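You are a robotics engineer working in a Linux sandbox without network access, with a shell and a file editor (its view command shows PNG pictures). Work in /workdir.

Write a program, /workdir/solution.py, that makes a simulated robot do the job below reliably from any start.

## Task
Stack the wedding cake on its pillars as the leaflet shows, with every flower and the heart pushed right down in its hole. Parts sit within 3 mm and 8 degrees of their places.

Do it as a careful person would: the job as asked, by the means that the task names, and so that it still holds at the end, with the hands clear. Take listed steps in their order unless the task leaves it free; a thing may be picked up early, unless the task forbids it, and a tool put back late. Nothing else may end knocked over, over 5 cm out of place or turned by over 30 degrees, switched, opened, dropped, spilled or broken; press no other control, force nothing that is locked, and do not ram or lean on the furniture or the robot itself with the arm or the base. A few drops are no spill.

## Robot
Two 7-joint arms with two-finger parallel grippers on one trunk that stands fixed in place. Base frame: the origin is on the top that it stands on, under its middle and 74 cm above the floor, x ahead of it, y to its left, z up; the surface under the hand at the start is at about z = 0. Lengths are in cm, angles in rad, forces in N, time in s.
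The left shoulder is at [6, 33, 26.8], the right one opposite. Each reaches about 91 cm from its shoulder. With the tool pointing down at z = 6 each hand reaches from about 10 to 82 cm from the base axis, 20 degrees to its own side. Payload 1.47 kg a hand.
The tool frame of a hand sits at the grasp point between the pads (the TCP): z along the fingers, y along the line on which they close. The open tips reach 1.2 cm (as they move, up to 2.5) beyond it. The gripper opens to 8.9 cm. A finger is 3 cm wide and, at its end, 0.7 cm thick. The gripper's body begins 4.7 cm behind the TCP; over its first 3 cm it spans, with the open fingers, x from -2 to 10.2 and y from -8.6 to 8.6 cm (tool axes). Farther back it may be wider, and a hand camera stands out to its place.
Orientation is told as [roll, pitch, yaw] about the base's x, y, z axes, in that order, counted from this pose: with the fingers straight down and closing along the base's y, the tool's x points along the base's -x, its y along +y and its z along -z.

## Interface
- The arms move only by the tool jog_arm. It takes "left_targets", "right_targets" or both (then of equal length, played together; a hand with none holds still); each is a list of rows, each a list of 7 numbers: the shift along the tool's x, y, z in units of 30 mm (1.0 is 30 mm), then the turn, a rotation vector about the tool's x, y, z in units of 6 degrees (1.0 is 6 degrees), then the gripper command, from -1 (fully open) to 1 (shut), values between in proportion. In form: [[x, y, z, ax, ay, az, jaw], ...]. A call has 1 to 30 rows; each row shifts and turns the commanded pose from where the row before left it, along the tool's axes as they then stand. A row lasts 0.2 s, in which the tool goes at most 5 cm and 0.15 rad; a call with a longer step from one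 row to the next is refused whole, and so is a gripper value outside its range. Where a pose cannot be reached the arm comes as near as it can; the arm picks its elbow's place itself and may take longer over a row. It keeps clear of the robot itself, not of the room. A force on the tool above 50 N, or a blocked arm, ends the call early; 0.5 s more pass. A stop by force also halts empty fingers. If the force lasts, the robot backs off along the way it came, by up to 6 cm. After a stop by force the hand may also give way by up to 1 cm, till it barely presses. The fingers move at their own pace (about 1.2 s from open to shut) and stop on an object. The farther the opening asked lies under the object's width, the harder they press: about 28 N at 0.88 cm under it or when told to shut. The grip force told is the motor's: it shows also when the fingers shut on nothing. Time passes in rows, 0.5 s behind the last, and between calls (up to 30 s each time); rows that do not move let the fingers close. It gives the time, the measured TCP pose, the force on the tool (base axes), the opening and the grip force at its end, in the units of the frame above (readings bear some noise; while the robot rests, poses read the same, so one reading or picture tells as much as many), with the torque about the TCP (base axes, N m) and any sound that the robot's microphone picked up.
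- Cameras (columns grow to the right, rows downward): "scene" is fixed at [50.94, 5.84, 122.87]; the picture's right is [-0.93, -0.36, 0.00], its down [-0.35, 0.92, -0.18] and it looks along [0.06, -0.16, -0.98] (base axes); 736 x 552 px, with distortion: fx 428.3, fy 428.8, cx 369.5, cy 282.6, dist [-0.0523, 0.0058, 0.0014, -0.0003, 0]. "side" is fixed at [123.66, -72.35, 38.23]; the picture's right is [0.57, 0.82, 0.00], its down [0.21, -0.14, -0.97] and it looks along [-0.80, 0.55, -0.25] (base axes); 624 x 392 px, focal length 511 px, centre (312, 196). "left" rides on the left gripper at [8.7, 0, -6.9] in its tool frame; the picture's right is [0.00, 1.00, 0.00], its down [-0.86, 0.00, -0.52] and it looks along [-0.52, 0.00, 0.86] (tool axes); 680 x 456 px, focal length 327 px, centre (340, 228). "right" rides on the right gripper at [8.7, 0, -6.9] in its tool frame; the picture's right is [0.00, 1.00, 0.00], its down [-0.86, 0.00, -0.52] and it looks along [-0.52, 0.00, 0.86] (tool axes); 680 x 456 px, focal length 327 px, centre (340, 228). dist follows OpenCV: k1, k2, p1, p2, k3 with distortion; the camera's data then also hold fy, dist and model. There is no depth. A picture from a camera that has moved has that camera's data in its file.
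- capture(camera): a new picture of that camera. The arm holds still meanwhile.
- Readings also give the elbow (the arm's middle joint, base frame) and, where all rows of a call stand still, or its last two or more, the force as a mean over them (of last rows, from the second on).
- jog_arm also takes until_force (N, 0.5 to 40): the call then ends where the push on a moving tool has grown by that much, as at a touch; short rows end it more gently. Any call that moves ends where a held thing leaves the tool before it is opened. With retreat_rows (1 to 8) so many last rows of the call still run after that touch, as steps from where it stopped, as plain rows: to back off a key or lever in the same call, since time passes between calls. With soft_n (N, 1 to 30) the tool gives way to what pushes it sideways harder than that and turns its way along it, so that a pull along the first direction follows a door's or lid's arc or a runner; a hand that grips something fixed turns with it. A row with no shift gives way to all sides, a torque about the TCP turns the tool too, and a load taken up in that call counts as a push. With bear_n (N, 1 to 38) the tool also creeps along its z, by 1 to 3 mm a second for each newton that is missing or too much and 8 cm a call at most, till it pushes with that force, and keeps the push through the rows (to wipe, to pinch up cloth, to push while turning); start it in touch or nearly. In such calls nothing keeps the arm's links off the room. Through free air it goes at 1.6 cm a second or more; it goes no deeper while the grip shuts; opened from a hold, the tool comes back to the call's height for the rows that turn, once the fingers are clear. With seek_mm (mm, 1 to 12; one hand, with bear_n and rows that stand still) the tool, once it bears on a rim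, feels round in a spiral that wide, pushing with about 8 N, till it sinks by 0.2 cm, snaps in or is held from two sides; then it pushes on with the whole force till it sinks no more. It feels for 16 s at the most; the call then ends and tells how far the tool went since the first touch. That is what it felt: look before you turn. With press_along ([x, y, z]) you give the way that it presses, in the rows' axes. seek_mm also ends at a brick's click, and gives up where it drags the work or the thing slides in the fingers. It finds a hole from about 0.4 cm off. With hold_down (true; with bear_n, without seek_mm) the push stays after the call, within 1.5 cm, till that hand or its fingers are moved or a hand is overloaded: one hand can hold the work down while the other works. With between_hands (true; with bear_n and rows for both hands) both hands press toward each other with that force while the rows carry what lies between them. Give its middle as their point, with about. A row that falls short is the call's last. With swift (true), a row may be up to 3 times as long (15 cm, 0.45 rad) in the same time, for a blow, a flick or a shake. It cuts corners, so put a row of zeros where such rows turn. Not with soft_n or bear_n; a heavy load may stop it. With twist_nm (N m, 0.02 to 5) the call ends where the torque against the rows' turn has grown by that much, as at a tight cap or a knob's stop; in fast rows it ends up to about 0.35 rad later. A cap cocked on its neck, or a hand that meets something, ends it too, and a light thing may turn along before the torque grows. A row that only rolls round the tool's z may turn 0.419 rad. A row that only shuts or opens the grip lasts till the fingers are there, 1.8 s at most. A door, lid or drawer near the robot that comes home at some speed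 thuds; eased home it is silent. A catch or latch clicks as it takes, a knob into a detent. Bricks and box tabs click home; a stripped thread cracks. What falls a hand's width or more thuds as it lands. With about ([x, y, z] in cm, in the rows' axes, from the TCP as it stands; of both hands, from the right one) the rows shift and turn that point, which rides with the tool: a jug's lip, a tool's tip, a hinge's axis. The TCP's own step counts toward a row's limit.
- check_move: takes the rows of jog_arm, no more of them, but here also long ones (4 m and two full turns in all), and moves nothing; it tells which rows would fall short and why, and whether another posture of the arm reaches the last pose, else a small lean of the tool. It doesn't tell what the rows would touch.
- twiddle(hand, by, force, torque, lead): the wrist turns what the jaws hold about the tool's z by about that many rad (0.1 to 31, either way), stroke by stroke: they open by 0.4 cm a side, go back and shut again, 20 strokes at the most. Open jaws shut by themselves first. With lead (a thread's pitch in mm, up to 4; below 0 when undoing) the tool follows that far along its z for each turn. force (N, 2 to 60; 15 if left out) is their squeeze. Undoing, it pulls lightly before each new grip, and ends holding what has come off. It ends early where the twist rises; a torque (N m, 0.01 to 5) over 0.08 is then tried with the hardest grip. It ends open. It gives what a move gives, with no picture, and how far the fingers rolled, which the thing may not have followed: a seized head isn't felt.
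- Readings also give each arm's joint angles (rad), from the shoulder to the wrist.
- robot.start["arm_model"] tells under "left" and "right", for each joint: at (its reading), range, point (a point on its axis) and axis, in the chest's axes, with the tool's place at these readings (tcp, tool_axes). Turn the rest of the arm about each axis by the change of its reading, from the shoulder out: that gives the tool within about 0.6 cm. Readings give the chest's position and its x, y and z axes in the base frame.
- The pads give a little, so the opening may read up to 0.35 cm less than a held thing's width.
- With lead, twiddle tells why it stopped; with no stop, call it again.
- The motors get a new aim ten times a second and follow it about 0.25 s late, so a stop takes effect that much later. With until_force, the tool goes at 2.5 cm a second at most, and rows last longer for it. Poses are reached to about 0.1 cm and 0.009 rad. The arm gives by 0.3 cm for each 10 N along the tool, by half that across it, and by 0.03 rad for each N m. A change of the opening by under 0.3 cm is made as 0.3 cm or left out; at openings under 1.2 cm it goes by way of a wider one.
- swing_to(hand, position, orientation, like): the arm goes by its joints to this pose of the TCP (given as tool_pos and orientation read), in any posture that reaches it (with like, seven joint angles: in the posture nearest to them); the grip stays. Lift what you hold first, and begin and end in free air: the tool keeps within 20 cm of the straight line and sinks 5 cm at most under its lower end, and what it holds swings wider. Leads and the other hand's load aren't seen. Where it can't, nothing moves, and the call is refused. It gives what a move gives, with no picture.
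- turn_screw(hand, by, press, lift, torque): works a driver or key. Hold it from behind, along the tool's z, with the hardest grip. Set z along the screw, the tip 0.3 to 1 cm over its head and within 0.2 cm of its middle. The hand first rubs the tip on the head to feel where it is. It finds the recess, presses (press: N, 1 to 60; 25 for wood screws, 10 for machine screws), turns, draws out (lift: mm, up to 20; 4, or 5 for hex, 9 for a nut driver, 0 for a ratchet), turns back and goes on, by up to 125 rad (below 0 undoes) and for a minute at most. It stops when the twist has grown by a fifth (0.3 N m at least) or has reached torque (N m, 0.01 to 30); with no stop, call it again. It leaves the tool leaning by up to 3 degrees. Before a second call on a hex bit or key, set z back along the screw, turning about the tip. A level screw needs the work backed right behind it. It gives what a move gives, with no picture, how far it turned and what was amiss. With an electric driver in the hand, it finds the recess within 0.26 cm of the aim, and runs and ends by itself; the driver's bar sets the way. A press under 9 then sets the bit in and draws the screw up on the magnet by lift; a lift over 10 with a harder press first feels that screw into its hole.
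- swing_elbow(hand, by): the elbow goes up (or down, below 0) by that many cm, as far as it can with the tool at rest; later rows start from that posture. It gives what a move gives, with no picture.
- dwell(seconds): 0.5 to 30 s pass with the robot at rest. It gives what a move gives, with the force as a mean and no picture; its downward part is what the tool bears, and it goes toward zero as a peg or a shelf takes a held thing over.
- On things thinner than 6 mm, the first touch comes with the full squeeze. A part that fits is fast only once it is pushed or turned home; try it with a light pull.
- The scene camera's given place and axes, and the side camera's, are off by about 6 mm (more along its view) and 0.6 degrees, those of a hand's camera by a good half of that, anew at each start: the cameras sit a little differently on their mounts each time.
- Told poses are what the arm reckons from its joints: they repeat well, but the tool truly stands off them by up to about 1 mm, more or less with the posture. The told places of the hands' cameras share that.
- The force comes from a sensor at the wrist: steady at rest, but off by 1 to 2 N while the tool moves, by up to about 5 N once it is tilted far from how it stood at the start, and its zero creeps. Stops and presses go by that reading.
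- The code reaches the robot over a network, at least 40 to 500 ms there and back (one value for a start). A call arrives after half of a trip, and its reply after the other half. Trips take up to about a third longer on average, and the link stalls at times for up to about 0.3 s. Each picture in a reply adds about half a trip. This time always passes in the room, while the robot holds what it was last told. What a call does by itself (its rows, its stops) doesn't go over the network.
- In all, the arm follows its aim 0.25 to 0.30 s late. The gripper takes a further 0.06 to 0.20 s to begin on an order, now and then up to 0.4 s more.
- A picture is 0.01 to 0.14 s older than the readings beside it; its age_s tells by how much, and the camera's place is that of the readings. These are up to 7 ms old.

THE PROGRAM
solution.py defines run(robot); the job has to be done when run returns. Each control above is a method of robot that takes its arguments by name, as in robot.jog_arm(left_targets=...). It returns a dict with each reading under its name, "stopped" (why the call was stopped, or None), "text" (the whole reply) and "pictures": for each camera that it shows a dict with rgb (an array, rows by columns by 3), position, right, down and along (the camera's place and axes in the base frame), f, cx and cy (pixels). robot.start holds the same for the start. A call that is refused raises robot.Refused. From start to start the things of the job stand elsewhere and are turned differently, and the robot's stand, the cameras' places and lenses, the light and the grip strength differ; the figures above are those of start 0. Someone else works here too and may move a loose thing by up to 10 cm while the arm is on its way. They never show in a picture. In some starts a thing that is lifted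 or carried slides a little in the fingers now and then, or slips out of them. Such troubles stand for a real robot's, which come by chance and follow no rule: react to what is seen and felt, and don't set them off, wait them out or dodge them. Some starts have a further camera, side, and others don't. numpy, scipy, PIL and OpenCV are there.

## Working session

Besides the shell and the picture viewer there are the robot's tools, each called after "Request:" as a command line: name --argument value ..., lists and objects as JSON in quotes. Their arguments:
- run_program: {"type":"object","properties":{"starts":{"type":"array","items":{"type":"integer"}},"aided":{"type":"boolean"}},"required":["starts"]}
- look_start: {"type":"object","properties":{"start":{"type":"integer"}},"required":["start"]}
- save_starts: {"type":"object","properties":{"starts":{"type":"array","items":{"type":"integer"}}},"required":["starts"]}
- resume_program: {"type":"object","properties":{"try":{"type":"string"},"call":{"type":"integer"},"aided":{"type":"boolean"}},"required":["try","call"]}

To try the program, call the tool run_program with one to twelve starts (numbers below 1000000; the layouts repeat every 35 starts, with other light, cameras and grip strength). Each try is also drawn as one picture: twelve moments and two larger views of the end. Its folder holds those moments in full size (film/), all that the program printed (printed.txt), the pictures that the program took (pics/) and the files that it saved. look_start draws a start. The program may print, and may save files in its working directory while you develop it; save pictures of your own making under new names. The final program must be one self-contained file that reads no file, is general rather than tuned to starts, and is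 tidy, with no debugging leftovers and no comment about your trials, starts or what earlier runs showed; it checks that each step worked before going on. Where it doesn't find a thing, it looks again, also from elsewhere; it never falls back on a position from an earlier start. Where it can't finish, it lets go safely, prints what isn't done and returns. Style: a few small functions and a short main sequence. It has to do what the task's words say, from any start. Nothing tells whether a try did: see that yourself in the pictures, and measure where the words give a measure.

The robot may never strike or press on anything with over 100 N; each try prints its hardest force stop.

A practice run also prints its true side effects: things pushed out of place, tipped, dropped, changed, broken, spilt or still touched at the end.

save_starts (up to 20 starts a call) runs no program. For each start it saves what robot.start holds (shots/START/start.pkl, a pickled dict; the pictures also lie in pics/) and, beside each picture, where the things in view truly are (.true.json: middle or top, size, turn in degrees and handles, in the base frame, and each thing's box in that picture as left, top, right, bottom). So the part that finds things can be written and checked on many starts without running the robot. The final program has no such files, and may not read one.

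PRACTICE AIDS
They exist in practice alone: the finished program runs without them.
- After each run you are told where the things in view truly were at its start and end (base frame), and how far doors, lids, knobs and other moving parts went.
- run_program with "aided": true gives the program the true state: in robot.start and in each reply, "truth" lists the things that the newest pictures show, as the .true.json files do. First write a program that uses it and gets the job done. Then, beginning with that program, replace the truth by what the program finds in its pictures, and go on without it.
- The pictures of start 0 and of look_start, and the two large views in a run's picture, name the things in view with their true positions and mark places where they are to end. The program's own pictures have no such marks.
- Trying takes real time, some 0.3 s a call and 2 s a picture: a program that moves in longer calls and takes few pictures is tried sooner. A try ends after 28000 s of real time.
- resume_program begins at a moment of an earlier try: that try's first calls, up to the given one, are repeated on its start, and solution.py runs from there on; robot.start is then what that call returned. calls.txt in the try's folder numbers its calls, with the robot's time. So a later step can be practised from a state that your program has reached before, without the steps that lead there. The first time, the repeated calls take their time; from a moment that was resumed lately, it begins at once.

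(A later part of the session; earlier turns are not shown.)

```bash
cd /workdir && cat src/b_arm.py src/d_world.py
```

```text
# ---------------------------------------------------------------- arms

FULL_GAP = 8.87
TOOL_DOWN = np.diag([-1.0, 1.0, -1.0])
CAMERA_AT = np.array([8.7, 0.0, -6.9])
CAMERA_SLANT = 31.1
SLACK = 1.2                 # how much wider than a part the fingers open
APART = 3.5                 # the robot keeps its arms about this far from each other
EMPTIED = "left the tool"   # a stop that may also come after letting go


def tool(yaw, tilt=0.0):
    """Fingers down, camera looking toward `yaw`; a positive tilt leans the fingers that way too."""
    return turn(UP, yaw) @ turn(Y, -np.asarray(tilt)) @ TOOL_DOWN


def tip_reach(gap):
    """How far the finger tips stand beyond the TCP."""
    return 5.5 * np.sqrt(1 - ((gap / 2 - 0.9) / 5.5) ** 2) - 3


def hand_balls(gap):
    """The hand as balls (x, y, z, radius) in the tool's frame."""
    tip, balls = tip_reach(gap), []
    for side in (-1, 1):
        for back, out, radius, span in ((0.2, 0.2, 0.2, 1.3), (0.2, 0.5, 0.2, 1.3), (1.1, 0.4, 0.4, 1.1), (2.2, 0.7, 0.7, 0.8),
                                        (3.4, 1.0, 0.9, 0.7), (4.8, 1.7, 1.2, 0.5), (6.4, 2.2, 1.4, 0.5), (8.4, 2.4, 1.7, 0.4)):
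            balls += [(x, side * (gap / 2 + out), tip - back, radius) for x in (-span, 0, span)]
        balls += [(0, side, -6.7, 2), (0, side * 3.2, -6.7, 2), (0, side * 2, -11, 3.5), (-4, side, -10.3, 2.1),
                  (-4, side, -13, 2.1), (7.9, side * 0.8, -8.2, 1.3), (9.4, side * 0.8, -7.4, 1.3)]
    return np.array(balls + [(5, 0, -10.5, 1.2), (0, 0, -15, 4.2), (0, 0, -20, 4.8), (0, 0, -25, 5.2)])


def lowest(rotations, balls):
    """How far below the TCP the balls reach, for each rotation of the tool."""
    return (balls[:, 3] - rotations[..., 2, :] @ balls[:, :3].T).max(-1)


def clearance(centres, radii, solids):
    """The least distance between the balls of each pose and the solids."""
    x, y, low, high, radius, half_x, half_y, yaw = np.array(solids, np.float32).T
    centres = centres.astype(np.float32)[..., None]
    dx, dy, z = centres[..., 0, :] - x, centres[..., 1, :] - y, centres[..., 2, :]
    u = np.abs(dx * np.cos(yaw) + dy * np.sin(yaw)) - half_x
    v = np.abs(dy * np.cos(yaw) - dx * np.sin(yaw)) - half_y
    side = np.hypot(u.clip(0), v.clip(0)) + np.maximum(u, v).clip(None, 0) - radius
    level = np.maximum(low - z, z - high)
    distance = np.hypot(side.clip(0), level.clip(0)) + np.maximum(side, level).clip(None, 0)
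    return (distance.min(-1) - radii).min(-1)


def hand_room(positions, rotations, gap, solids):
    balls = hand_balls(gap)
    return clearance(positions[:, None] + balls[:, :3] @ rotations.swapaxes(1, 2), balls[:, 3], solids)


def rows_between(start, goal, jaw, step, count=None):
    """The rows of jog_arm for a straight move."""
    (p0, r0), (p1, r1) = start, goal
    spin = Rotation.from_matrix(r0.T @ r1).as_rotvec(degrees=True)
    count = count or int(max(norm(p1 - p0) / step, norm(spin) / (2 * step))) + 1
    frames = [r0 @ Rotation.from_rotvec(spin * k / count, degrees=True).as_matrix() for k in range(count)]
    return [[*map(float, frame.T @ (p1 - p0) / count / 3), *map(float, spin / count / 6), jaw] for frame in frames]


class Chain:
    """An arm's kinematics, for many postures at once."""

    def __init__(self, start, name):
        model, axes = start["arm_model"][name], np.array(start["chest axes"])
        self.zero = np.array(model["at"])
        self.points = np.array(model["point"]) @ axes + start["chest position"]
        self.axes = unit(np.array(model["axis"]) @ axes)
        self.tcp = np.array(model["tcp"]) @ axes + start["chest position"]
        self.frame = Rotation.from_matrix((np.array(model["tool_axes"]) @ axes).T).as_matrix()
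        self.low, self.high = np.array(model["range"]).T + np.array([[0.05], [-0.05]])
        self.high[0] = 1.7      # the shoulder stays off the table's back panel
        self.low[3] = 0.3       # the elbow stays a little bent
        self.low[6], self.high[6] = -2.7, 2.7

    def forward(self, q):
        """Tool positions and rotations, and the joints' points and axes."""
        rotation, shift, points, axes = np.tile(np.eye(3), (len(q), 1, 1)), np.zeros((len(q), 3)), [], []
        for point, axis, angle in zip(self.points, self.axes, (q - self.zero).T):
            points.append(rotation @ point + shift)
            axes.append(rotation @ axis)
            rotation = rotation @ turn(axis, np.degrees(angle))
            shift = points[-1] - rotation @ point
        return rotation @ self.tcp + shift, rotation @ self.frame, np.stack(points, 1), np.stack(axes, 1)

    def inverse(self, position, rotation, q, steps=30, elbow_up=0.0):
        """Postures near q for these poses, and whether each gets there."""
        for step in range(steps + 1):
            at, frame, points, axes = self.forward(q)
            error = np.c_[(position - at) / 30, Rotation.from_matrix(rotation @ frame.swapaxes(1, 2)).as_rotvec()]
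            if step == steps:
                return q, norm(error) < 0.004
            jacobian = np.concatenate([np.cross(axes, at[:, None] - points) / 30, axes], 2)
            undo = jacobian @ np.linalg.inv(jacobian.swapaxes(1, 2) @ jacobian + 5e-4 * np.eye(6))
            wish = -q * [0, 0, 1, 0, 0.1, 0, 0] * elbow_up * (step < steps - 8)
            change = wish + np.einsum("nij,nj->ni", undo, error - np.einsum("nij,ni->nj", jacobian, wish))
            q = np.clip(q + change / np.maximum(1, np.abs(change).max(1) / 0.4)[:, None], self.low, self.high)

    def postures(self, position, rotation, side):
        """The most natural posture for each pose, and its awkwardness (inf where there is none)."""
        swivel = side * np.radians(bearing(position - 24 * rotation[:, :, 2] - self.points[0]))
        seeds = np.array([[[q1, 0.1, 0, 1.6, q5, 1.2, q7] for q1 in swivel]
                          for q5, q7 in ((0, 0), (0, 2), (0, -2), (1.5, 0), (-1.5, 0))])
        count = len(seeds)
        q, reached = self.inverse(np.tile(position, (count, 1)), np.tile(rotation, (count, 1, 1)), seeds.reshape(-1, 7), 36, 0.5)
        cost = np.abs(q[:, 2]) + 0.2 * np.abs(q[:, 4]) + (np.abs(q[:, 6]) - 1.8).clip(0) + (np.abs(q[:, 3] - 1.75) - 1.05).clip(0) * (1 + 4 * (q[:, 3] > 2))
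        cost = np.where(reached, cost, np.inf).reshape(count, -1)
        return q.reshape(count, -1, 7)[cost.argmin(0), np.arange(len(position))], cost.min(0)


class Arm:
    """One arm: its readings, its moves, and the choice of poses that keep clear of things."""

    def __init__(self, world, name):
        self.world, self.name = world, name
        self.side = 1 if name == "right" else -1
        self.chain = Chain(world.robot.start, name)
        self.shoulder = self.chain.points[0]
        self.pedestal = solid(self.shoulder, 0, self.shoulder[2] + 5 + APART, 6.2 + APART)
        self.asked = FULL_GAP
        self.load = None
        self.failed_grasps = []

    def read(self, what):
        return np.array(self.world.state[f"{self.name}_{what}"])

    @property
    def pose(self):
        return self.read("tool_pos"), Rotation.from_euler("xyz", self.read("orientation")).as_matrix() @ TOOL_DOWN

    @property
    def gap(self):
        return float(self.read("finger_gap"))

    @property
    def jaw(self):
        return float(np.clip(1 - 2 * self.asked / FULL_GAP, -1, 1))

    def facing(self, point):
        """The tool's yaw that leaves the wrist in the middle of its range at this point."""
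        return bearing(self.shoulder - point)

    def body(self, q):
        """Centres and radii of the balls of hand, load and links in each posture."""
        position, rotation, points, _ = self.chain.forward(q)
        balls = np.r_[hand_balls(self.gap), self.load.balls()] if self.load else hand_balls(self.gap)
        links = np.concatenate([np.linspace(points[:, 3], points[:, 4], 5, axis=1), points[:, 2:3]], 1)
        return (np.concatenate([position[:, None] + balls[:, :3] @ rotation.swapaxes(1, 2), links], 1),
                np.r_[balls[:, 3], np.full(6, 6.0)])

    def link_room(self, q, solids):
        centres, radii = self.body(q)
        return clearance(centres[:, -6:], radii[-6:], solids)

    def solids(self, q=None):
        """The arm, as it stands or in a posture, as something for the other arm to keep clear of."""
        (centres,), radii = self.body((self.read("joint angles") if q is None else q)[None])
        balls = [*zip(centres, radii), ((centres[-1] + self.shoulder) / 2, 7)]
        return [solid(at, at[2] - radius - APART, at[2] + radius + APART, radius + APART) for at, radius in balls if radius > 0.75]

    def obstacles(self, without=None):
        other = self.world.other(self)
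        return self.world.solids(without) + other.solids() + [other.pedestal]

    def choose(self, positions, rotations, costs, back, gap, solids, least=0.1, wanted=1.2):
        """The best of these poses, each entered from `back` above it: its index and entry posture."""
        best, order = (np.inf,), np.argsort(costs)[:np.isfinite(costs).sum()]
        for batch in np.split(order, range(50, len(order), 100)):
            if not len(batch) or best[0] < costs[batch[0]] + 1:
                break
            room = np.min([hand_room(positions[batch] + rise * UP, rotations[batch], gap, solids) for rise in {0, back / 3, back}], 0)
            batch, room = batch[room > least], room[room > least]
            if len(batch):
                q, awkward = self.chain.postures(positions[batch], rotations[batch], self.side)
                links = self.link_room(q, solids)
                q, reached = self.chain.inverse(positions[batch] + back * UP, rotations[batch], q, 10)
                total = np.where(reached & (links > 0), costs[batch] + awkward + 2 * (wanted - np.minimum(room, links)).clip(0), np.inf)
                best = min(best, (total.min(), batch[total.argmin()], q[total.argmin()]), key=lambda option: option[0])
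        if np.isinf(best[0]):
            raise Trouble(f"the {self.name} hand has no room or reach there")
        return best[1:]

    def detours(self, start, goal):
        """Postures above and around the direct way."""
        seeds = np.repeat(np.linspace(start, goal, 3), 4, 0)
        position, rotation, _, _ = self.chain.forward(seeds)
        raised, _ = self.chain.inverse(position + np.outer(np.tile([5, 11, 19, 30], 3), UP), rotation, seeds, 12)
        high = [[q[0] + swivel, -0.5, 0, 1.7, 0, 1.5, q[6]] for q in (start, goal) for swivel in (0, -0.4)]
        aside = [q + [swivel, -0.15, 0, 0, 0, 0, 0] for q in (start, goal) for swivel in (-0.25, 0.25)]
        return np.clip([*raised, *high, *aside], self.chain.low, self.chain.high)

    def route(self, goal, refused):
        """The shortest list of postures that leads to `goal` clear of everything and of those refused."""
        start, solids, shares = self.read("joint angles"), self.obstacles(), np.linspace(0, 1, 21)
        nodes = np.array([start, goal] + [q for q in self.detours(start, goal) if all(norm(q - other) > 0.25 for other in refused)])
        room = clearance(*self.body(nodes), solids)

        @cache
        def tightness(a, b):
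            spare = clearance(*self.body(np.linspace(nodes[a], nodes[b], len(shares))), solids)
            wanted = np.minimum(2.5, np.minimum(room[a] + 8 * shares if a == 0 else 9, room[b] + 8 * (1 - shares) if b == 1 else 9))
            return 4 * (wanted - spare).max().clip(0) if spare.min() > min(room[a], room[b], 0.8) - 0.2 else np.inf

        def length(path):
            return sum(0.5 + norm(nodes[a] - nodes[b]) for a, b in zip(path, path[1:]))

        best = (np.inf,)
        for path in sorted(((0, *via, 1) for count in (0, 1, 2) for via in permutations(np.flatnonzero(room[2:] > 0.8) + 2, count)), key=length):
            if length(path) + tightness(*path[:2]) + tightness(*path[-2:]) * (len(path) > 2) < best[0]:
                best = min(best, (length(path) + sum(tightness(*leg) for leg in zip(path, path[1:])), path))
        if np.isinf(best[0]):
            raise Trouble(f"the {self.name} hand finds no clear way")
        return nodes[list(best[1][1:])]

    def move(self, control, **arguments):
        """Makes one moving call; tells why it stopped, if it did."""
        stopped = self.world.call(control, **arguments)["stopped"] or ""
        if self.load and self.gap < max(self.asked, 0) + 0.2:
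            part, self.load = self.load.moved(*self.pose), None
            raise Slip(f"a {part.kind.name} slipped out of the hand")
        return stopped

    def creep(self, q):
        """Follows the tool's path to a posture near by in guarded steps; tells whether it got there."""
        positions, rotations, _, _ = self.chain.forward(np.linspace(self.read("joint angles"), q, 4)[1:])
        log("CREEP", positions[-1].round(), say=True)
        return not any(self.jog(*pose, until_force=8) or norm(self.pose[0] - pose[0]) > 1 for pose in zip(positions, rotations))

    def swing(self, q, pose=None, splits=2):
        """Goes to a posture by the joints, in parts if the robot refuses the whole; tells whether it got there."""
        position, rotation = pose or [value[0] for value in self.chain.forward(q[None])[:2]]
        orientation = Rotation.from_matrix(rotation @ TOOL_DOWN).as_euler("xyz")
        for _ in range(2):
            try:
                stopped = self.move("swing_to", hand=self.name, position=position.tolist(), orientation=orientation.tolist(), like=q.tolist())
            except Refusal:
                halfway = (q + self.read("joint angles")) / 2
                return self.swing(halfway, None, splits - 1) and self.swing(q, pose, splits - 1) if splits else self.creep(q)
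            if EMPTIED not in stopped:
                break
        if stopped and norm(self.pose[0] - position) > 1:
            raise Trouble(f"the {self.name} arm was stopped on its way")
        return True

    def travel(self, position, rotation, q):
        """Goes to a pose round whatever is in the way."""
        refused = []
        while norm(self.pose[0] - position) > 0.3 or norm(q - self.read("joint angles")) > 0.1:
            *vias, goal = self.route(q, refused)
            blocked = next((via for via in vias if not self.swing(via)), None)
            if blocked is None and self.swing(goal, (position, rotation)):
                return
            refused.append(goal if blocked is None else blocked)
            if len(refused) > 2:
                raise Trouble(f"the {self.name} arm cannot swing there")

    def jog(self, position, rotation=None, step=2.5, **guard):
        """Moves straight; tells whether it met something."""
        for _ in range(4):
            rows = rows_between(self.pose, (position, self.pose[1] if rotation is None else rotation), self.jaw, step)
            stopped = self.move("jog_arm", **{f"{self.name}_targets": rows[:30]}, **guard)
            if EMPTIED not in stopped and (stopped or len(rows) <= 30):
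                break
        return bool(stopped)

    def rise(self, by):
        self.jog(self.pose[0] + by * UP)

    def fingers(self, gap):
        if abs(gap - self.asked) > 0.15:
            self.asked = gap
            while EMPTIED in self.move("jog_arm", **{f"{self.name}_targets": [[0.0] * 6 + [self.jaw]]}):
                pass

    def let_go(self, rise):
        self.load = None
        self.fingers(self.gap + SLACK)
        self.rise(rise)

    def aim_camera(self, at, distance, yaw, pitch):
        """Brings the hand's camera to look at a point, as nearly as it can from the way asked."""
        off_yaw, off_pitch, farther = grid(range(-90, 91, 15), (0, -12, 12, 25), (0, 6, 14))
        rotations = tool(yaw + off_yaw, 90 - pitch - off_pitch - CAMERA_SLANT)
        sights = rotations @ turn(Y, -CAMERA_SLANT) @ UP
        positions = at - rotations @ CAMERA_AT - sights * (distance + farther)[:, None]
        solids = self.obstacles()
        hidden = clearance(at - sights[:, None] * np.arange(4, distance, 1.5)[:, None], 0.5, solids) < 0
        costs = np.abs(off_yaw) / 30 + np.abs(off_pitch) / 15 + farther / 8 + 2 * hidden
        best, q = self.choose(positions, rotations, costs, 0, self.gap, solids, 2, 3.5)
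        self.travel(positions[best], rotations[best], q)

    def look(self, at, distance, twist=0, pitch=85):
        self.aim_camera(at, distance, self.facing(at) + twist, pitch)
        return self.world.capture(self.name)

    def park(self):
        """Goes up and out to its own side."""
        at, rotation = self.shoulder + [34, -self.side * 3, 12], tool(180)
        self.travel(at, rotation, self.chain.postures(at[None], rotation[None], self.side)[0][0])


# ---------------------------------------------------------------- the table and what stands on it

TABLE = solid((0, 0), -9, -1, 200)
BACK_PANEL = solid((-36, -36), 0, 70, 0, (6.5, 90), 45)
TABLE_EDGE = solid((70, 70), 0, 1, 0, (52, 150), 45)
POLE = [solid((0, 0), 0, 7.5, 5.2), solid((-3, 0), 7, 10, 0, (10, 2.8))] + [solid((1.5 - z / 4, 0), z - 5, z + 5, 3) for z in range(15, 70, 10)]
LOOKOUTS = {"right": [(56, -20), (48, -5), (62, -34), (36, -18)], "left": [(29, 14), (42, 2), (26, 28), (22, 4)]}


class World:
    """The robot, and what is known of the things before it."""

    def __init__(self, robot):
        self.robot, self.state = robot, dict(robot.start)
        self.left, self.right = Arm(self, "left"), Arm(self, "right")
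        self.mounts = {camera: np.zeros(6) for camera in ("left", "right", "scene")}
        self.rack, self.tiers = new_kit()
        self.fixed = [TABLE, BACK_PANEL, *POLE] + [solid(arm.shoulder, 0, arm.shoulder[2] + 5, 5.5) for arm in (self.left, self.right)]
        self.loose = []

    def call(self, control, **arguments):
        try:
            reply = getattr(self.robot, control)(**arguments)
        except self.robot.Refused as refusal:
            raise Refusal(f"{control} was refused ({refusal})") from refusal
        self.state.update(reply)
        return reply

    def capture(self, camera):
        return View(camera, self.call("capture", camera=camera)["pictures"][camera], self.mounts[camera])

    def other(self, arm):
        return self.left if arm is self.right else self.right

    @property
    def holders(self):
        return [holder for holder in (self.rack, *self.tiers) if holder.base is not None]

    def missing(self, kind):
        """How many parts of a kind are in no hole."""
        placed = sum(holder.slots[slot][0] is kind for holder in self.holders for slot in holder.filled)
        return len(self.rack.slots_for(kind)) - placed

    def known(self):
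        """The heads and the holes that may be taken for a loose part: middles and radii."""
        return [(holder.part(slot).head, 2.3 if kind is HEART else 1.0) if slot in holder.filled else (holder.hole(slot), kind.hole)
                for holder in self.holders for slot, (kind, _, _) in enumerate(holder.slots)]

    def solids(self, without=None):
        return self.fixed + [piece for thing in self.holders + self.loose if thing is not without for piece in thing.solids()]


def look_down(arm, x, y, height=52):
    return arm.look(np.array([x, y, 0.0]), height, pitch=90)


def locate_holders(world):
    """Finds the rack and the tiers from high up; gives the views."""
    bottom, middle, top = world.tiers
    views, levels = [], {world.rack: 0, bottom: 0, middle: STAND_TOP, top: STAND_TOP}
    for right, left in zip(LOOKOUTS["right"], LOOKOUTS["left"]):
        views += [look_down(world.right, *right), look_down(world.left, *left)]
        missing = [holder for holder in levels if not locate(holder, views, levels[holder])]
        if not missing:
            return views
    raise Trouble(f"the {missing[0].name} is not in sight")


def map_leaflet(world):
    """Finds the slanted leaflet by its print, and notes it as something to keep clear of."""
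    views, points = [], np.zeros((0, 3))
    for count, (ahead, aside) in enumerate(((48, -12), (41, -4), (33, 3), (50, 0), (42, -18), (30, -8))):
        views.append(look_down(world.right, *world.right.shoulder[:2] + (ahead, aside), 58))
        points = np.concatenate([points] + [textured_points(view, views[-1]) for view in views[:-1]])
        points = points[(points[:, 2] > 5) & (clearance(points[:, None], 3, world.solids()) > 0)]
        if count >= 2 and len(points) >= 40:
            break
    if len(points) < 10:
        raise Trouble("the leaflet is not in sight")
    flat = np.c_[points[:, :2], np.ones(len(points))]
    fit = least_squares(lambda plane: flat @ plane - points[:, 2], np.linalg.lstsq(flat, points[:, 2])[0], loss="cauchy")
    points, slope, back = points[np.abs(fit.fun) < 2.5], norm(fit.x[:2]), unit(np.array([*fit.x[:2], 0]))
    along = np.cross(UP, back)
    ends, top = np.array([(points @ along).min(), (points @ along).max()]), points[:, 2].max() + 2.5
    for height in np.arange(0, top, 3):
        middle = ends.mean() * along + ((height - fit.x[2]) / slope + 5) * back
        world.fixed.append(solid(middle, 0, min(height + 3, top), 1, (4.5, np.ptp(ends) / 2 + 2.5), bearing(back)))
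    log("leaflet", len(views), len(points), "slope", slope.round(2), "width", np.ptp(ends).round(1), "top", top.round(1), bearing(back).round(), record=dict(points=points))


def survey(world):
    """Finds the things of the job, and from close views of them how the hand cameras sit."""
    rack, (bottom, middle, top) = world.rack, world.tiers
    views = locate_holders(world)
    map_leaflet(world)
    for arm, sights in ((world.left, ((bottom, 0), (middle, 60), (middle, -60), (top, 0))), (world.right, ((bottom, -70), (bottom, 70), (rack, 0)))):
        views += [arm.look(holder.base + holder.height * UP, 30 if holder is rack else 23, twist) for holder, twist in sights]
    for _ in range(2):
        refine([rack, *world.tiers], views, [world.mounts["left"], world.mounts["right"]])
    rack.filled -= occupancy(rack, views[-1:])[1]
    top.front = 60 * round((rack.yaw - top.yaw) / 60)
    log("survey", [(*h.base[:2].round(2), round(h.yaw, 1)) for h in world.holders], set(range(16)) - rack.filled, record=dump(world))


def remeasure(world, holder, arm):
    """Looks at a holder from above, and from elsewhere if need be; takes its pose anew and gives its occupancy."""
    if not arm.load:
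        arm.fingers(FULL_GAP)
    views = []
    for distance, twist in ((24, 0), (30, 70), (42, -70)):
        views.append(arm.look(holder.base + holder.height * UP, distance + 6 * (holder is world.rack), twist))
        taken, empty = occupancy(holder, views)
        if not empty and len(taken) >= len(holder.slots) - 1:
            return taken, empty
        if locate(holder, views, holder.base[2], holder.base):
            refine([holder], views)
            return occupancy(holder, views)
    raise Trouble(f"the {holder.name} is not in sight")
```

```bash
cd /workdir && cat src/f_tiers.py src/g_run.py src/z_dev.py; cat build.sh dev/ed.py
```

```text
# ---------------------------------------------------------------- tiers

CRADLE_GAP = 5.0
HAND_RISE = 9           # how far above the plate the hands begin and end
SQUEEZE = -0.5          # how far inside its rim the fingers aim while they carry it
WIDE, WIDER = 0.5, 0.9  # how far outside its rim their tips come down and go up
OVERPASS = 4.7          # how far above the pillars a tier is carried, so that the fingers under it clear them

Hold = namedtuple("Hold", "cost side offset rotation hook postures")


def cradle(plate, tilt, lean):
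    """A hand at the +x side of a plate, its slanted fingers under the rim: pose from the plate's middle, and how far the tips hook under."""
    rotation, balls = turn(X, lean) @ tool(180 * (tilt > 0), tilt), hand_balls(CRADLE_GAP)
    rest = tip_reach(CRADLE_GAP) - 1.7 - abs(lean) / 50
    edges = np.array([[-1.55 * np.sign(tilt), side * CRADLE_GAP / 2, rest] for side in (-1, 1)]) @ rotation.T
    edges += np.outer((edges[:, 2].mean() - edges[:, 2]) / rotation[2, 2], rotation[:, 2])
    chord = edges[1] - edges[0]
    outward = unit(np.cross(chord, UP)) * np.sign(chord[1])
    position, square = outward * np.sqrt(plate ** 2 - chord @ chord / 4) - edges.mean(0), turn(UP, -bearing(outward))
    centres = position + balls[:, :3] @ rotation.T
    return square @ position, square @ rotation, (plate + balls[:, 3] - norm(centres[:, :2]))[centres[:, 2] < 0].max()


def hand_poses(hold, station, out, rise=0):
    """The poses of one or many holds, with the tier at a station (x, y, z, turn) and the fingers `out` from its rim."""
    spin, outward = turn(UP, station[3]), np.asarray(out + hold.hook * (out > 0))[..., None] * heading(hold.side)
    return station[:3] + rise * UP + (hold.offset + outward) @ spin.T, spin @ hold.rotation


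def carry_path(start, goal, spin):
    """The stations of a tier on its way up, across and down."""
    high = max(start[2], goal[2]) + OVERPASS
    corners = np.array([[*start, 0], [*start[:2], high, 0], [*goal[:2], high, spin], [*goal, spin]])
    return np.concatenate([np.linspace(a, b, count, endpoint=False) for a, b, count in zip(corners, corners[1:], (5, 12, 1))] + [corners[3:]])


def holds(world, arm, tier, path):
    """The holds by which this hand can carry a tier along a path."""
    options = []
    for tilt, lean in product((-14, -20, -26, 16, 20, 25), (-12, 0, 12)):
        offset, rotation, hook = cradle(tier.plate, tilt, lean)
        options += [(abs(lean) / 30 + abs(abs(tilt) - 22) / 20, side, turn(UP, side) @ offset, turn(UP, side) @ rotation, hook, 0)
                    for side in np.arange(-10, 135, 5.0) + 180 * (arm is world.right)]
    every, solids = Hold(*map(np.array, zip(*options))), world.solids(without=tier) + [world.other(arm).pedestal]
    room = np.min([hand_room(*hand_poses(every, path[k], out), CRADLE_GAP, solids)
                   for k, out in ((0, 0), (0, 0.7 * WIDE), (1, 0), (-1, 0), (-1, WIDER))], 0)
    if room.max() <= 0.2:
        return []
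    roomy, room = Hold(*(column[room > 0.2] for column in every)), room[room > 0.2]
    passing = np.min([hand_room(*hand_poses(roomy, station, 0), CRADLE_GAP, solids) for station in path[2:-1]], 0)
    q, awkward = arm.chain.postures(*hand_poses(roomy, path[0], WIDE), arm.side)
    entry, able = arm.chain.inverse(*hand_poses(roomy, path[0], WIDE, HAND_RISE), q, 10)
    postures = [entry, q]
    for station, out, rise in [(station, 0, 0) for station in path] + [(path[-1], WIDER, HAND_RISE * share) for share in (0, 0.5, 1)]:
        q, reached = arm.chain.inverse(*hand_poses(roomy, station, out, rise), q, 5)
        able &= reached & (np.abs(q - postures[-1]).max(1) < 0.7)
        postures.append(q)
    postures = np.stack(postures, 1)
    links = np.min([arm.link_room(q, solids) for q in postures.swapaxes(0, 1)], 0)
    able &= (passing > 0.5) & (links > 1)
    strain = np.max([postures[..., 3] - 2.9, 0.9 - postures[..., 3], np.abs(postures[..., 4]) - 2.8], (0, 2)).clip(0)
    costs = np.where(able, roomy.cost + 1.5 * (2 - room).clip(0) + (6 - links).clip(0) + awkward / 2 + 6 * strain, np.inf)
    return [Hold(*row) for row in zip(*roomy._replace(cost=costs, postures=postures)) if np.isfinite(row[0])]


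def plan_carry(world, tier, goal, yaw):
    """Paths for a tier, each with two holds that lie about opposite each other and keep the arms apart; the best first."""
    plans, given, least = [], [], wrap(yaw - tier.yaw, 120)
    for spin in (least, least - 120 * np.sign(least)):
        path = carry_path(tier.base, goal, spin)
        plans += [(a.cost + b.cost + abs(b.side - a.side - 180) / 10 + abs(spin) / 60, path, a, b)
                  for a, b in product(holds(world, world.left, tier, path), holds(world, world.right, tier, path)) if abs(b.side - a.side - 180) <= 15]
    for _, path, left, right in sorted(plans, key=lambda plan: plan[0]):
        postures = np.stack([left.postures[::4], right.postures[::4]], 1)
        if all(np.abs(postures - other).max() > 0.25 for other in given) and \
                all(clearance(*world.right.body(q[None]), world.left.solids(other)) > 0 for other, q in postures):
            given.append(postures)
            yield path, {world.left: left, world.right: right}


class Cradle:
    """Both hands, moved as one about the middle of a tier."""

    def __init__(self, world, grips):
        self.world, self.grips = world, grips
        self.aims = {arm: arm.pose for arm in grips}

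    def rows(self, stations, out, step):
        """Both hands' rows through the stations, and the poses where they end."""
        rows, poses = {arm: [] for arm in self.grips}, self.aims
        for station in stations:
            goals = {arm: hand_poses(hold, station, out) for arm, hold in self.grips.items()}
            count = max(len(rows_between(poses[arm], goals[arm], arm.jaw, step)) for arm in rows)
            for arm in rows:
                rows[arm] += rows_between(poses[arm], goals[arm], arm.jaw, step, count)
            poses = goals
        return {f"{arm.name}_targets": rows[arm] for arm in rows}, poses

    def in_reach(self, path):
        rows, _ = self.rows([*path, path[-1] + [0, 0, HAND_RISE, 0]], WIDE, 30)
        text = self.world.call("check_move", **rows)["text"]
        log("  check", text[:300], say="fall short" in text)
        return "fall short" not in text

    def move(self, stations, out, step=1.5, **guard):
        """Goes through the stations; tells whether it was stopped."""
        rows, self.aims = self.rows(stations, out, step)
        for first in range(0, len(rows["left_targets"]), 30):
            if self.world.call("jog_arm", **{hand: rows[hand][first:first + 30] for hand in rows}, **guard)["stopped"]:
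                log("  cradle stopped", self.world.state["stopped"][:60], [(arm.pose[0] - self.aims[arm][0]).round(2) for arm in self.grips], say=True)
                self.aims = {arm: arm.pose for arm in self.grips}
                log("  ", [arm.read("contact_force") for arm in self.grips])
                return True
        return False

    def weight(self):
        self.world.call("dwell", seconds=0.5)
        log("  forces", [arm.read("contact_force") for arm in self.grips])
        return -sum(arm.read("contact_force")[2] for arm in self.grips)

    def release(self, station):
        """Draws the fingers outward at the height that they have, then goes up."""
        left = self.world.left
        self.move([np.array([*station[:2], left.pose[0][2] - self.grips[left].offset[2], station[3]])], WIDER, 0.3)
        self.move([station + [0, 0, HAND_RISE, 0]], WIDER + 0.5)


def reach_for(world, tier, below, skip):
    """Brings both hands over the rim of a tier, by the best plan after those skipped; gives its path and the hands."""
    goal = np.array([*below.base[:2], below.part(len(below.slots) - 1).along(0)[2]])
    for arm in (world.left, world.right):
        arm.fingers(CRADLE_GAP)
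    for path, grips in islice(plan_carry(world, tier, goal, below.yaw), skip, 6):
        for order in (1, -1):
            with suppress(Trouble):
                for arm, hold in list(grips.items())[::order]:
                    arm.travel(*hand_poses(hold, path[0], WIDE, HAND_RISE), hold.postures[0])
                hands = Cradle(world, grips)
                log("carry", tier.name, tier.base.round(2), "spin", path[-1, 3].round(), [(h.side, h.cost.round(1), np.degrees(np.arcsin(h.rotation[2, :2])).round().tolist(), h.hook.round(2), a.link_room(h.postures, world.solids(tier)).min().round(1)) for a, h in grips.items()])
                if hands.in_reach(path):
                    return path, hands
                break
            log("  other order", say=True)
            clear_hands(world)
    raise Trouble(f"there is no way to hold the {tier.name}")


def carry(hands, path):
    """Takes a tier along its path, or leaves it where it is if the hands get no hold; tells whether it went along."""
    lifted = False
    if not hands.move(path[:1], WIDE, until_force=4):
        empty = hands.weight()
        hands.move(path[:1], SQUEEZE, 0.3)
        hands.move([path[0] + [0, 0, 1.5, 0]], SQUEEZE, 0.4)
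        lifted = hands.weight() > empty + 0.7
        if lifted:
            hands.move(path[1:-1], SQUEEZE)
            hands.weight()  # DEV
            hands.move([path[-1] + [0, 0, 0.5, 0]], SQUEEZE, 0.3)  # DEV
            hands.weight()  # DEV
        hands.move([path[-1 if lifted else 0] - [0, 0, 0.2, 0]], SQUEEZE, 0.3)
        hands.weight()  # DEV
    hands.release(path[-1 if lifted else 0])
    return lifted


def holes_show(world, tier):
    """Whether the hands' cameras see the bare tier where it was found."""
    views = [world.capture("left"), world.capture("right")]
    seen = [any(view.shows(tier.hole(slot)) and view.darkness(tier.hole(slot), kind.hole, 0.4)[1].max() > 0.25 for view in views)
            for slot, (kind, _, _) in enumerate(tier.slots)]
    return np.mean(seen) >= 0.5


def stack(world, tier, below):
    """Moves a tier from its stand onto the pillars of the one below, and sets it anew till it is seen to sit there."""
    stand = solid(tier.base, 0, STAND_TOP, 0.8 * tier.radius)
    for attempt in range(4):
        path, hands = reach_for(world, tier, below, attempt // 2)
        moved = (attempt > 0 or holes_show(world, tier)) and carry(hands, path)
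        if moved:
            world.fixed.append(stand)
            tier.base, tier.yaw = path[-1, :3], tier.yaw + path[-1, 3]
        world.right.park()
        remeasure(world, tier, world.left)
        tier.seated = norm(tier.base - path[-1, :3]) < 0.3 and abs(wrap(tier.yaw - below.yaw, 120)) < 3.5
        log("  placed", moved, (tier.base - path[-1, :3]).round(2), round(wrap(tier.yaw - below.yaw, 120), 1), say=not tier.seated)
        if tier.seated:
            return
        if tier.base[2] == STAND_TOP:
            remeasure(world, below, world.right)
    raise Trouble(f"the {tier.name} cannot be set on its pillars")



# ---------------------------------------------------------------- the job

def report(world, trouble):
    print(f"Stopped: {trouble}.")
    for tier in world.tiers:
        lacking = [kind.name for slot, (kind, _, _) in enumerate(tier.slots) if slot not in tier.filled]
        if tier is not world.tiers[0] and not tier.seated:
            print(f"Not done: the {tier.name} is not on its pillars.")
        if lacking:
            print(f"Not done: the {tier.name} lacks {', '.join(lacking)}.")


def clear_hands(world):
    """Puts down what is held, at a free place or else straight below, and takes both hands away."""
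    with suppress(Trouble):
        if world.right.load:
            lay_down(world, world.right)
    with suppress(Trouble):
        if world.right.load:
            world.right.jog(world.right.pose[0] * [1, 1, 0], step=1, until_force=3)
            world.right.let_go(ENTRY)
    for arm in (world.right, world.left):
        with suppress(Trouble):
            arm.park()


def run(robot):
    world = World(robot)
    bottom, middle, top = world.tiers
    try:
        survey(world)
        decorate(world, bottom)
        stack(world, middle, bottom)
        decorate(world, middle)
        stack(world, top, middle)
        decorate(world, top)
    except Trouble as trouble:
        log("TROUBLE", str(trouble), record=dump(world))
        report(world, trouble)
    finally:
        clear_hands(world)
    log("end", say=True, record=dump(world))

import pickle as _pickle
import time as _time
_LOG = {"calls": 0, "t": 0, "records": [], "shots": 0, "began": _time.time(), "truth": None}
np.set_printoptions(suppress=True, legacy="1.25")
_plain_call = World.call


def _counted(self, control, **arguments):
    try:
        reply = _plain_call(self, control, **arguments)
    except Refusal as error:
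        log("REFUSED", control, str(error)[20:70], np.round(arguments.get("position", 0), 1), np.round(arguments.get("like", 0), 2))
        raise
    if _LOG["t"] > 1000:
        raise TimeoutError("practice limit")
    _LOG["calls"] += 1
    _LOG["shots"] += control == "capture"
    _LOG["t"] = reply.get("t") or _LOG["t"]
    if control == "capture" and reply.get("truth") is not None:
        _LOG["records"].append((_LOG["shots"], ("truth",), reply["truth"]))
    if reply.get("stopped") and "changed by as much as was asked" not in reply["stopped"]:
        log("STOPPED", control, reply["stopped"][:200], "gap", reply.get("right_finger_gap"), "load", bool(self.right.load))
    if reply.get("sound"):
        log("SOUND", reply["sound"], say=True)
    return reply


World.call = _counted


def dump(world):
    return dict(state={k: v for k, v in world.state.items() if k != "pictures"}, holders=[(h.base, h.yaw, h.front, set(h.filled)) for h in (world.rack, *world.tiers)],
                fixed=list(world.fixed), mounts=world.mounts, asked=(world.left.asked, world.right.asked), load=world.right.load, loose=list(world.loose))


def _plain(v):
    return dict(vars(v), kind=v.kind.name) if isinstance(v, Part) else [_plain(x) for x in v] if isinstance(v, list) else v


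def log(*words, record=None, say=False):
    stamp = f"[{_LOG['calls']}|p{_LOG['shots']}|{_LOG['t']:.0f}s|{(_time.time() - _LOG['began']) / 60:.0f}m]"
    with open("log.txt", "a") as file:
        print(stamp, *words, file=file)
    if say:
        print(stamp, *words)
    if record is not None:
        _LOG["records"].append((_LOG["shots"], tuple(map(str, words[:2])), {k: _plain(v) for k, v in record.items()}))
        _pickle.dump(_LOG["records"], open("records.pkl", "wb"))


_job = run


def run(robot):
    import traceback
    try:
        _job(robot)
    except Exception:
        log("CRASH", traceback.format_exc()[-1200:])
        print("CRASH", traceback.format_exc()[-120:])
#!/bin/bash
cd /workdir && cat src/[a-g]_*.py src/z_dev.py "$@" > solution.py && python3 -m py_compile solution.py
def sub(path, old, new, count=1):
    path='/workdir/src/'+path
    s=open(path).read(); assert old in s, (path, old[:60]); open(path,'w').write(s.replace(old,new,count))
def cut(path, start, end, new):
    path='/workdir/src/'+path
    s=open(path).read(); i=s.index(start); j=s.index(end,i+1) if end else len(s); open(path,'w').write(s[:i]+new+s[j:])
```

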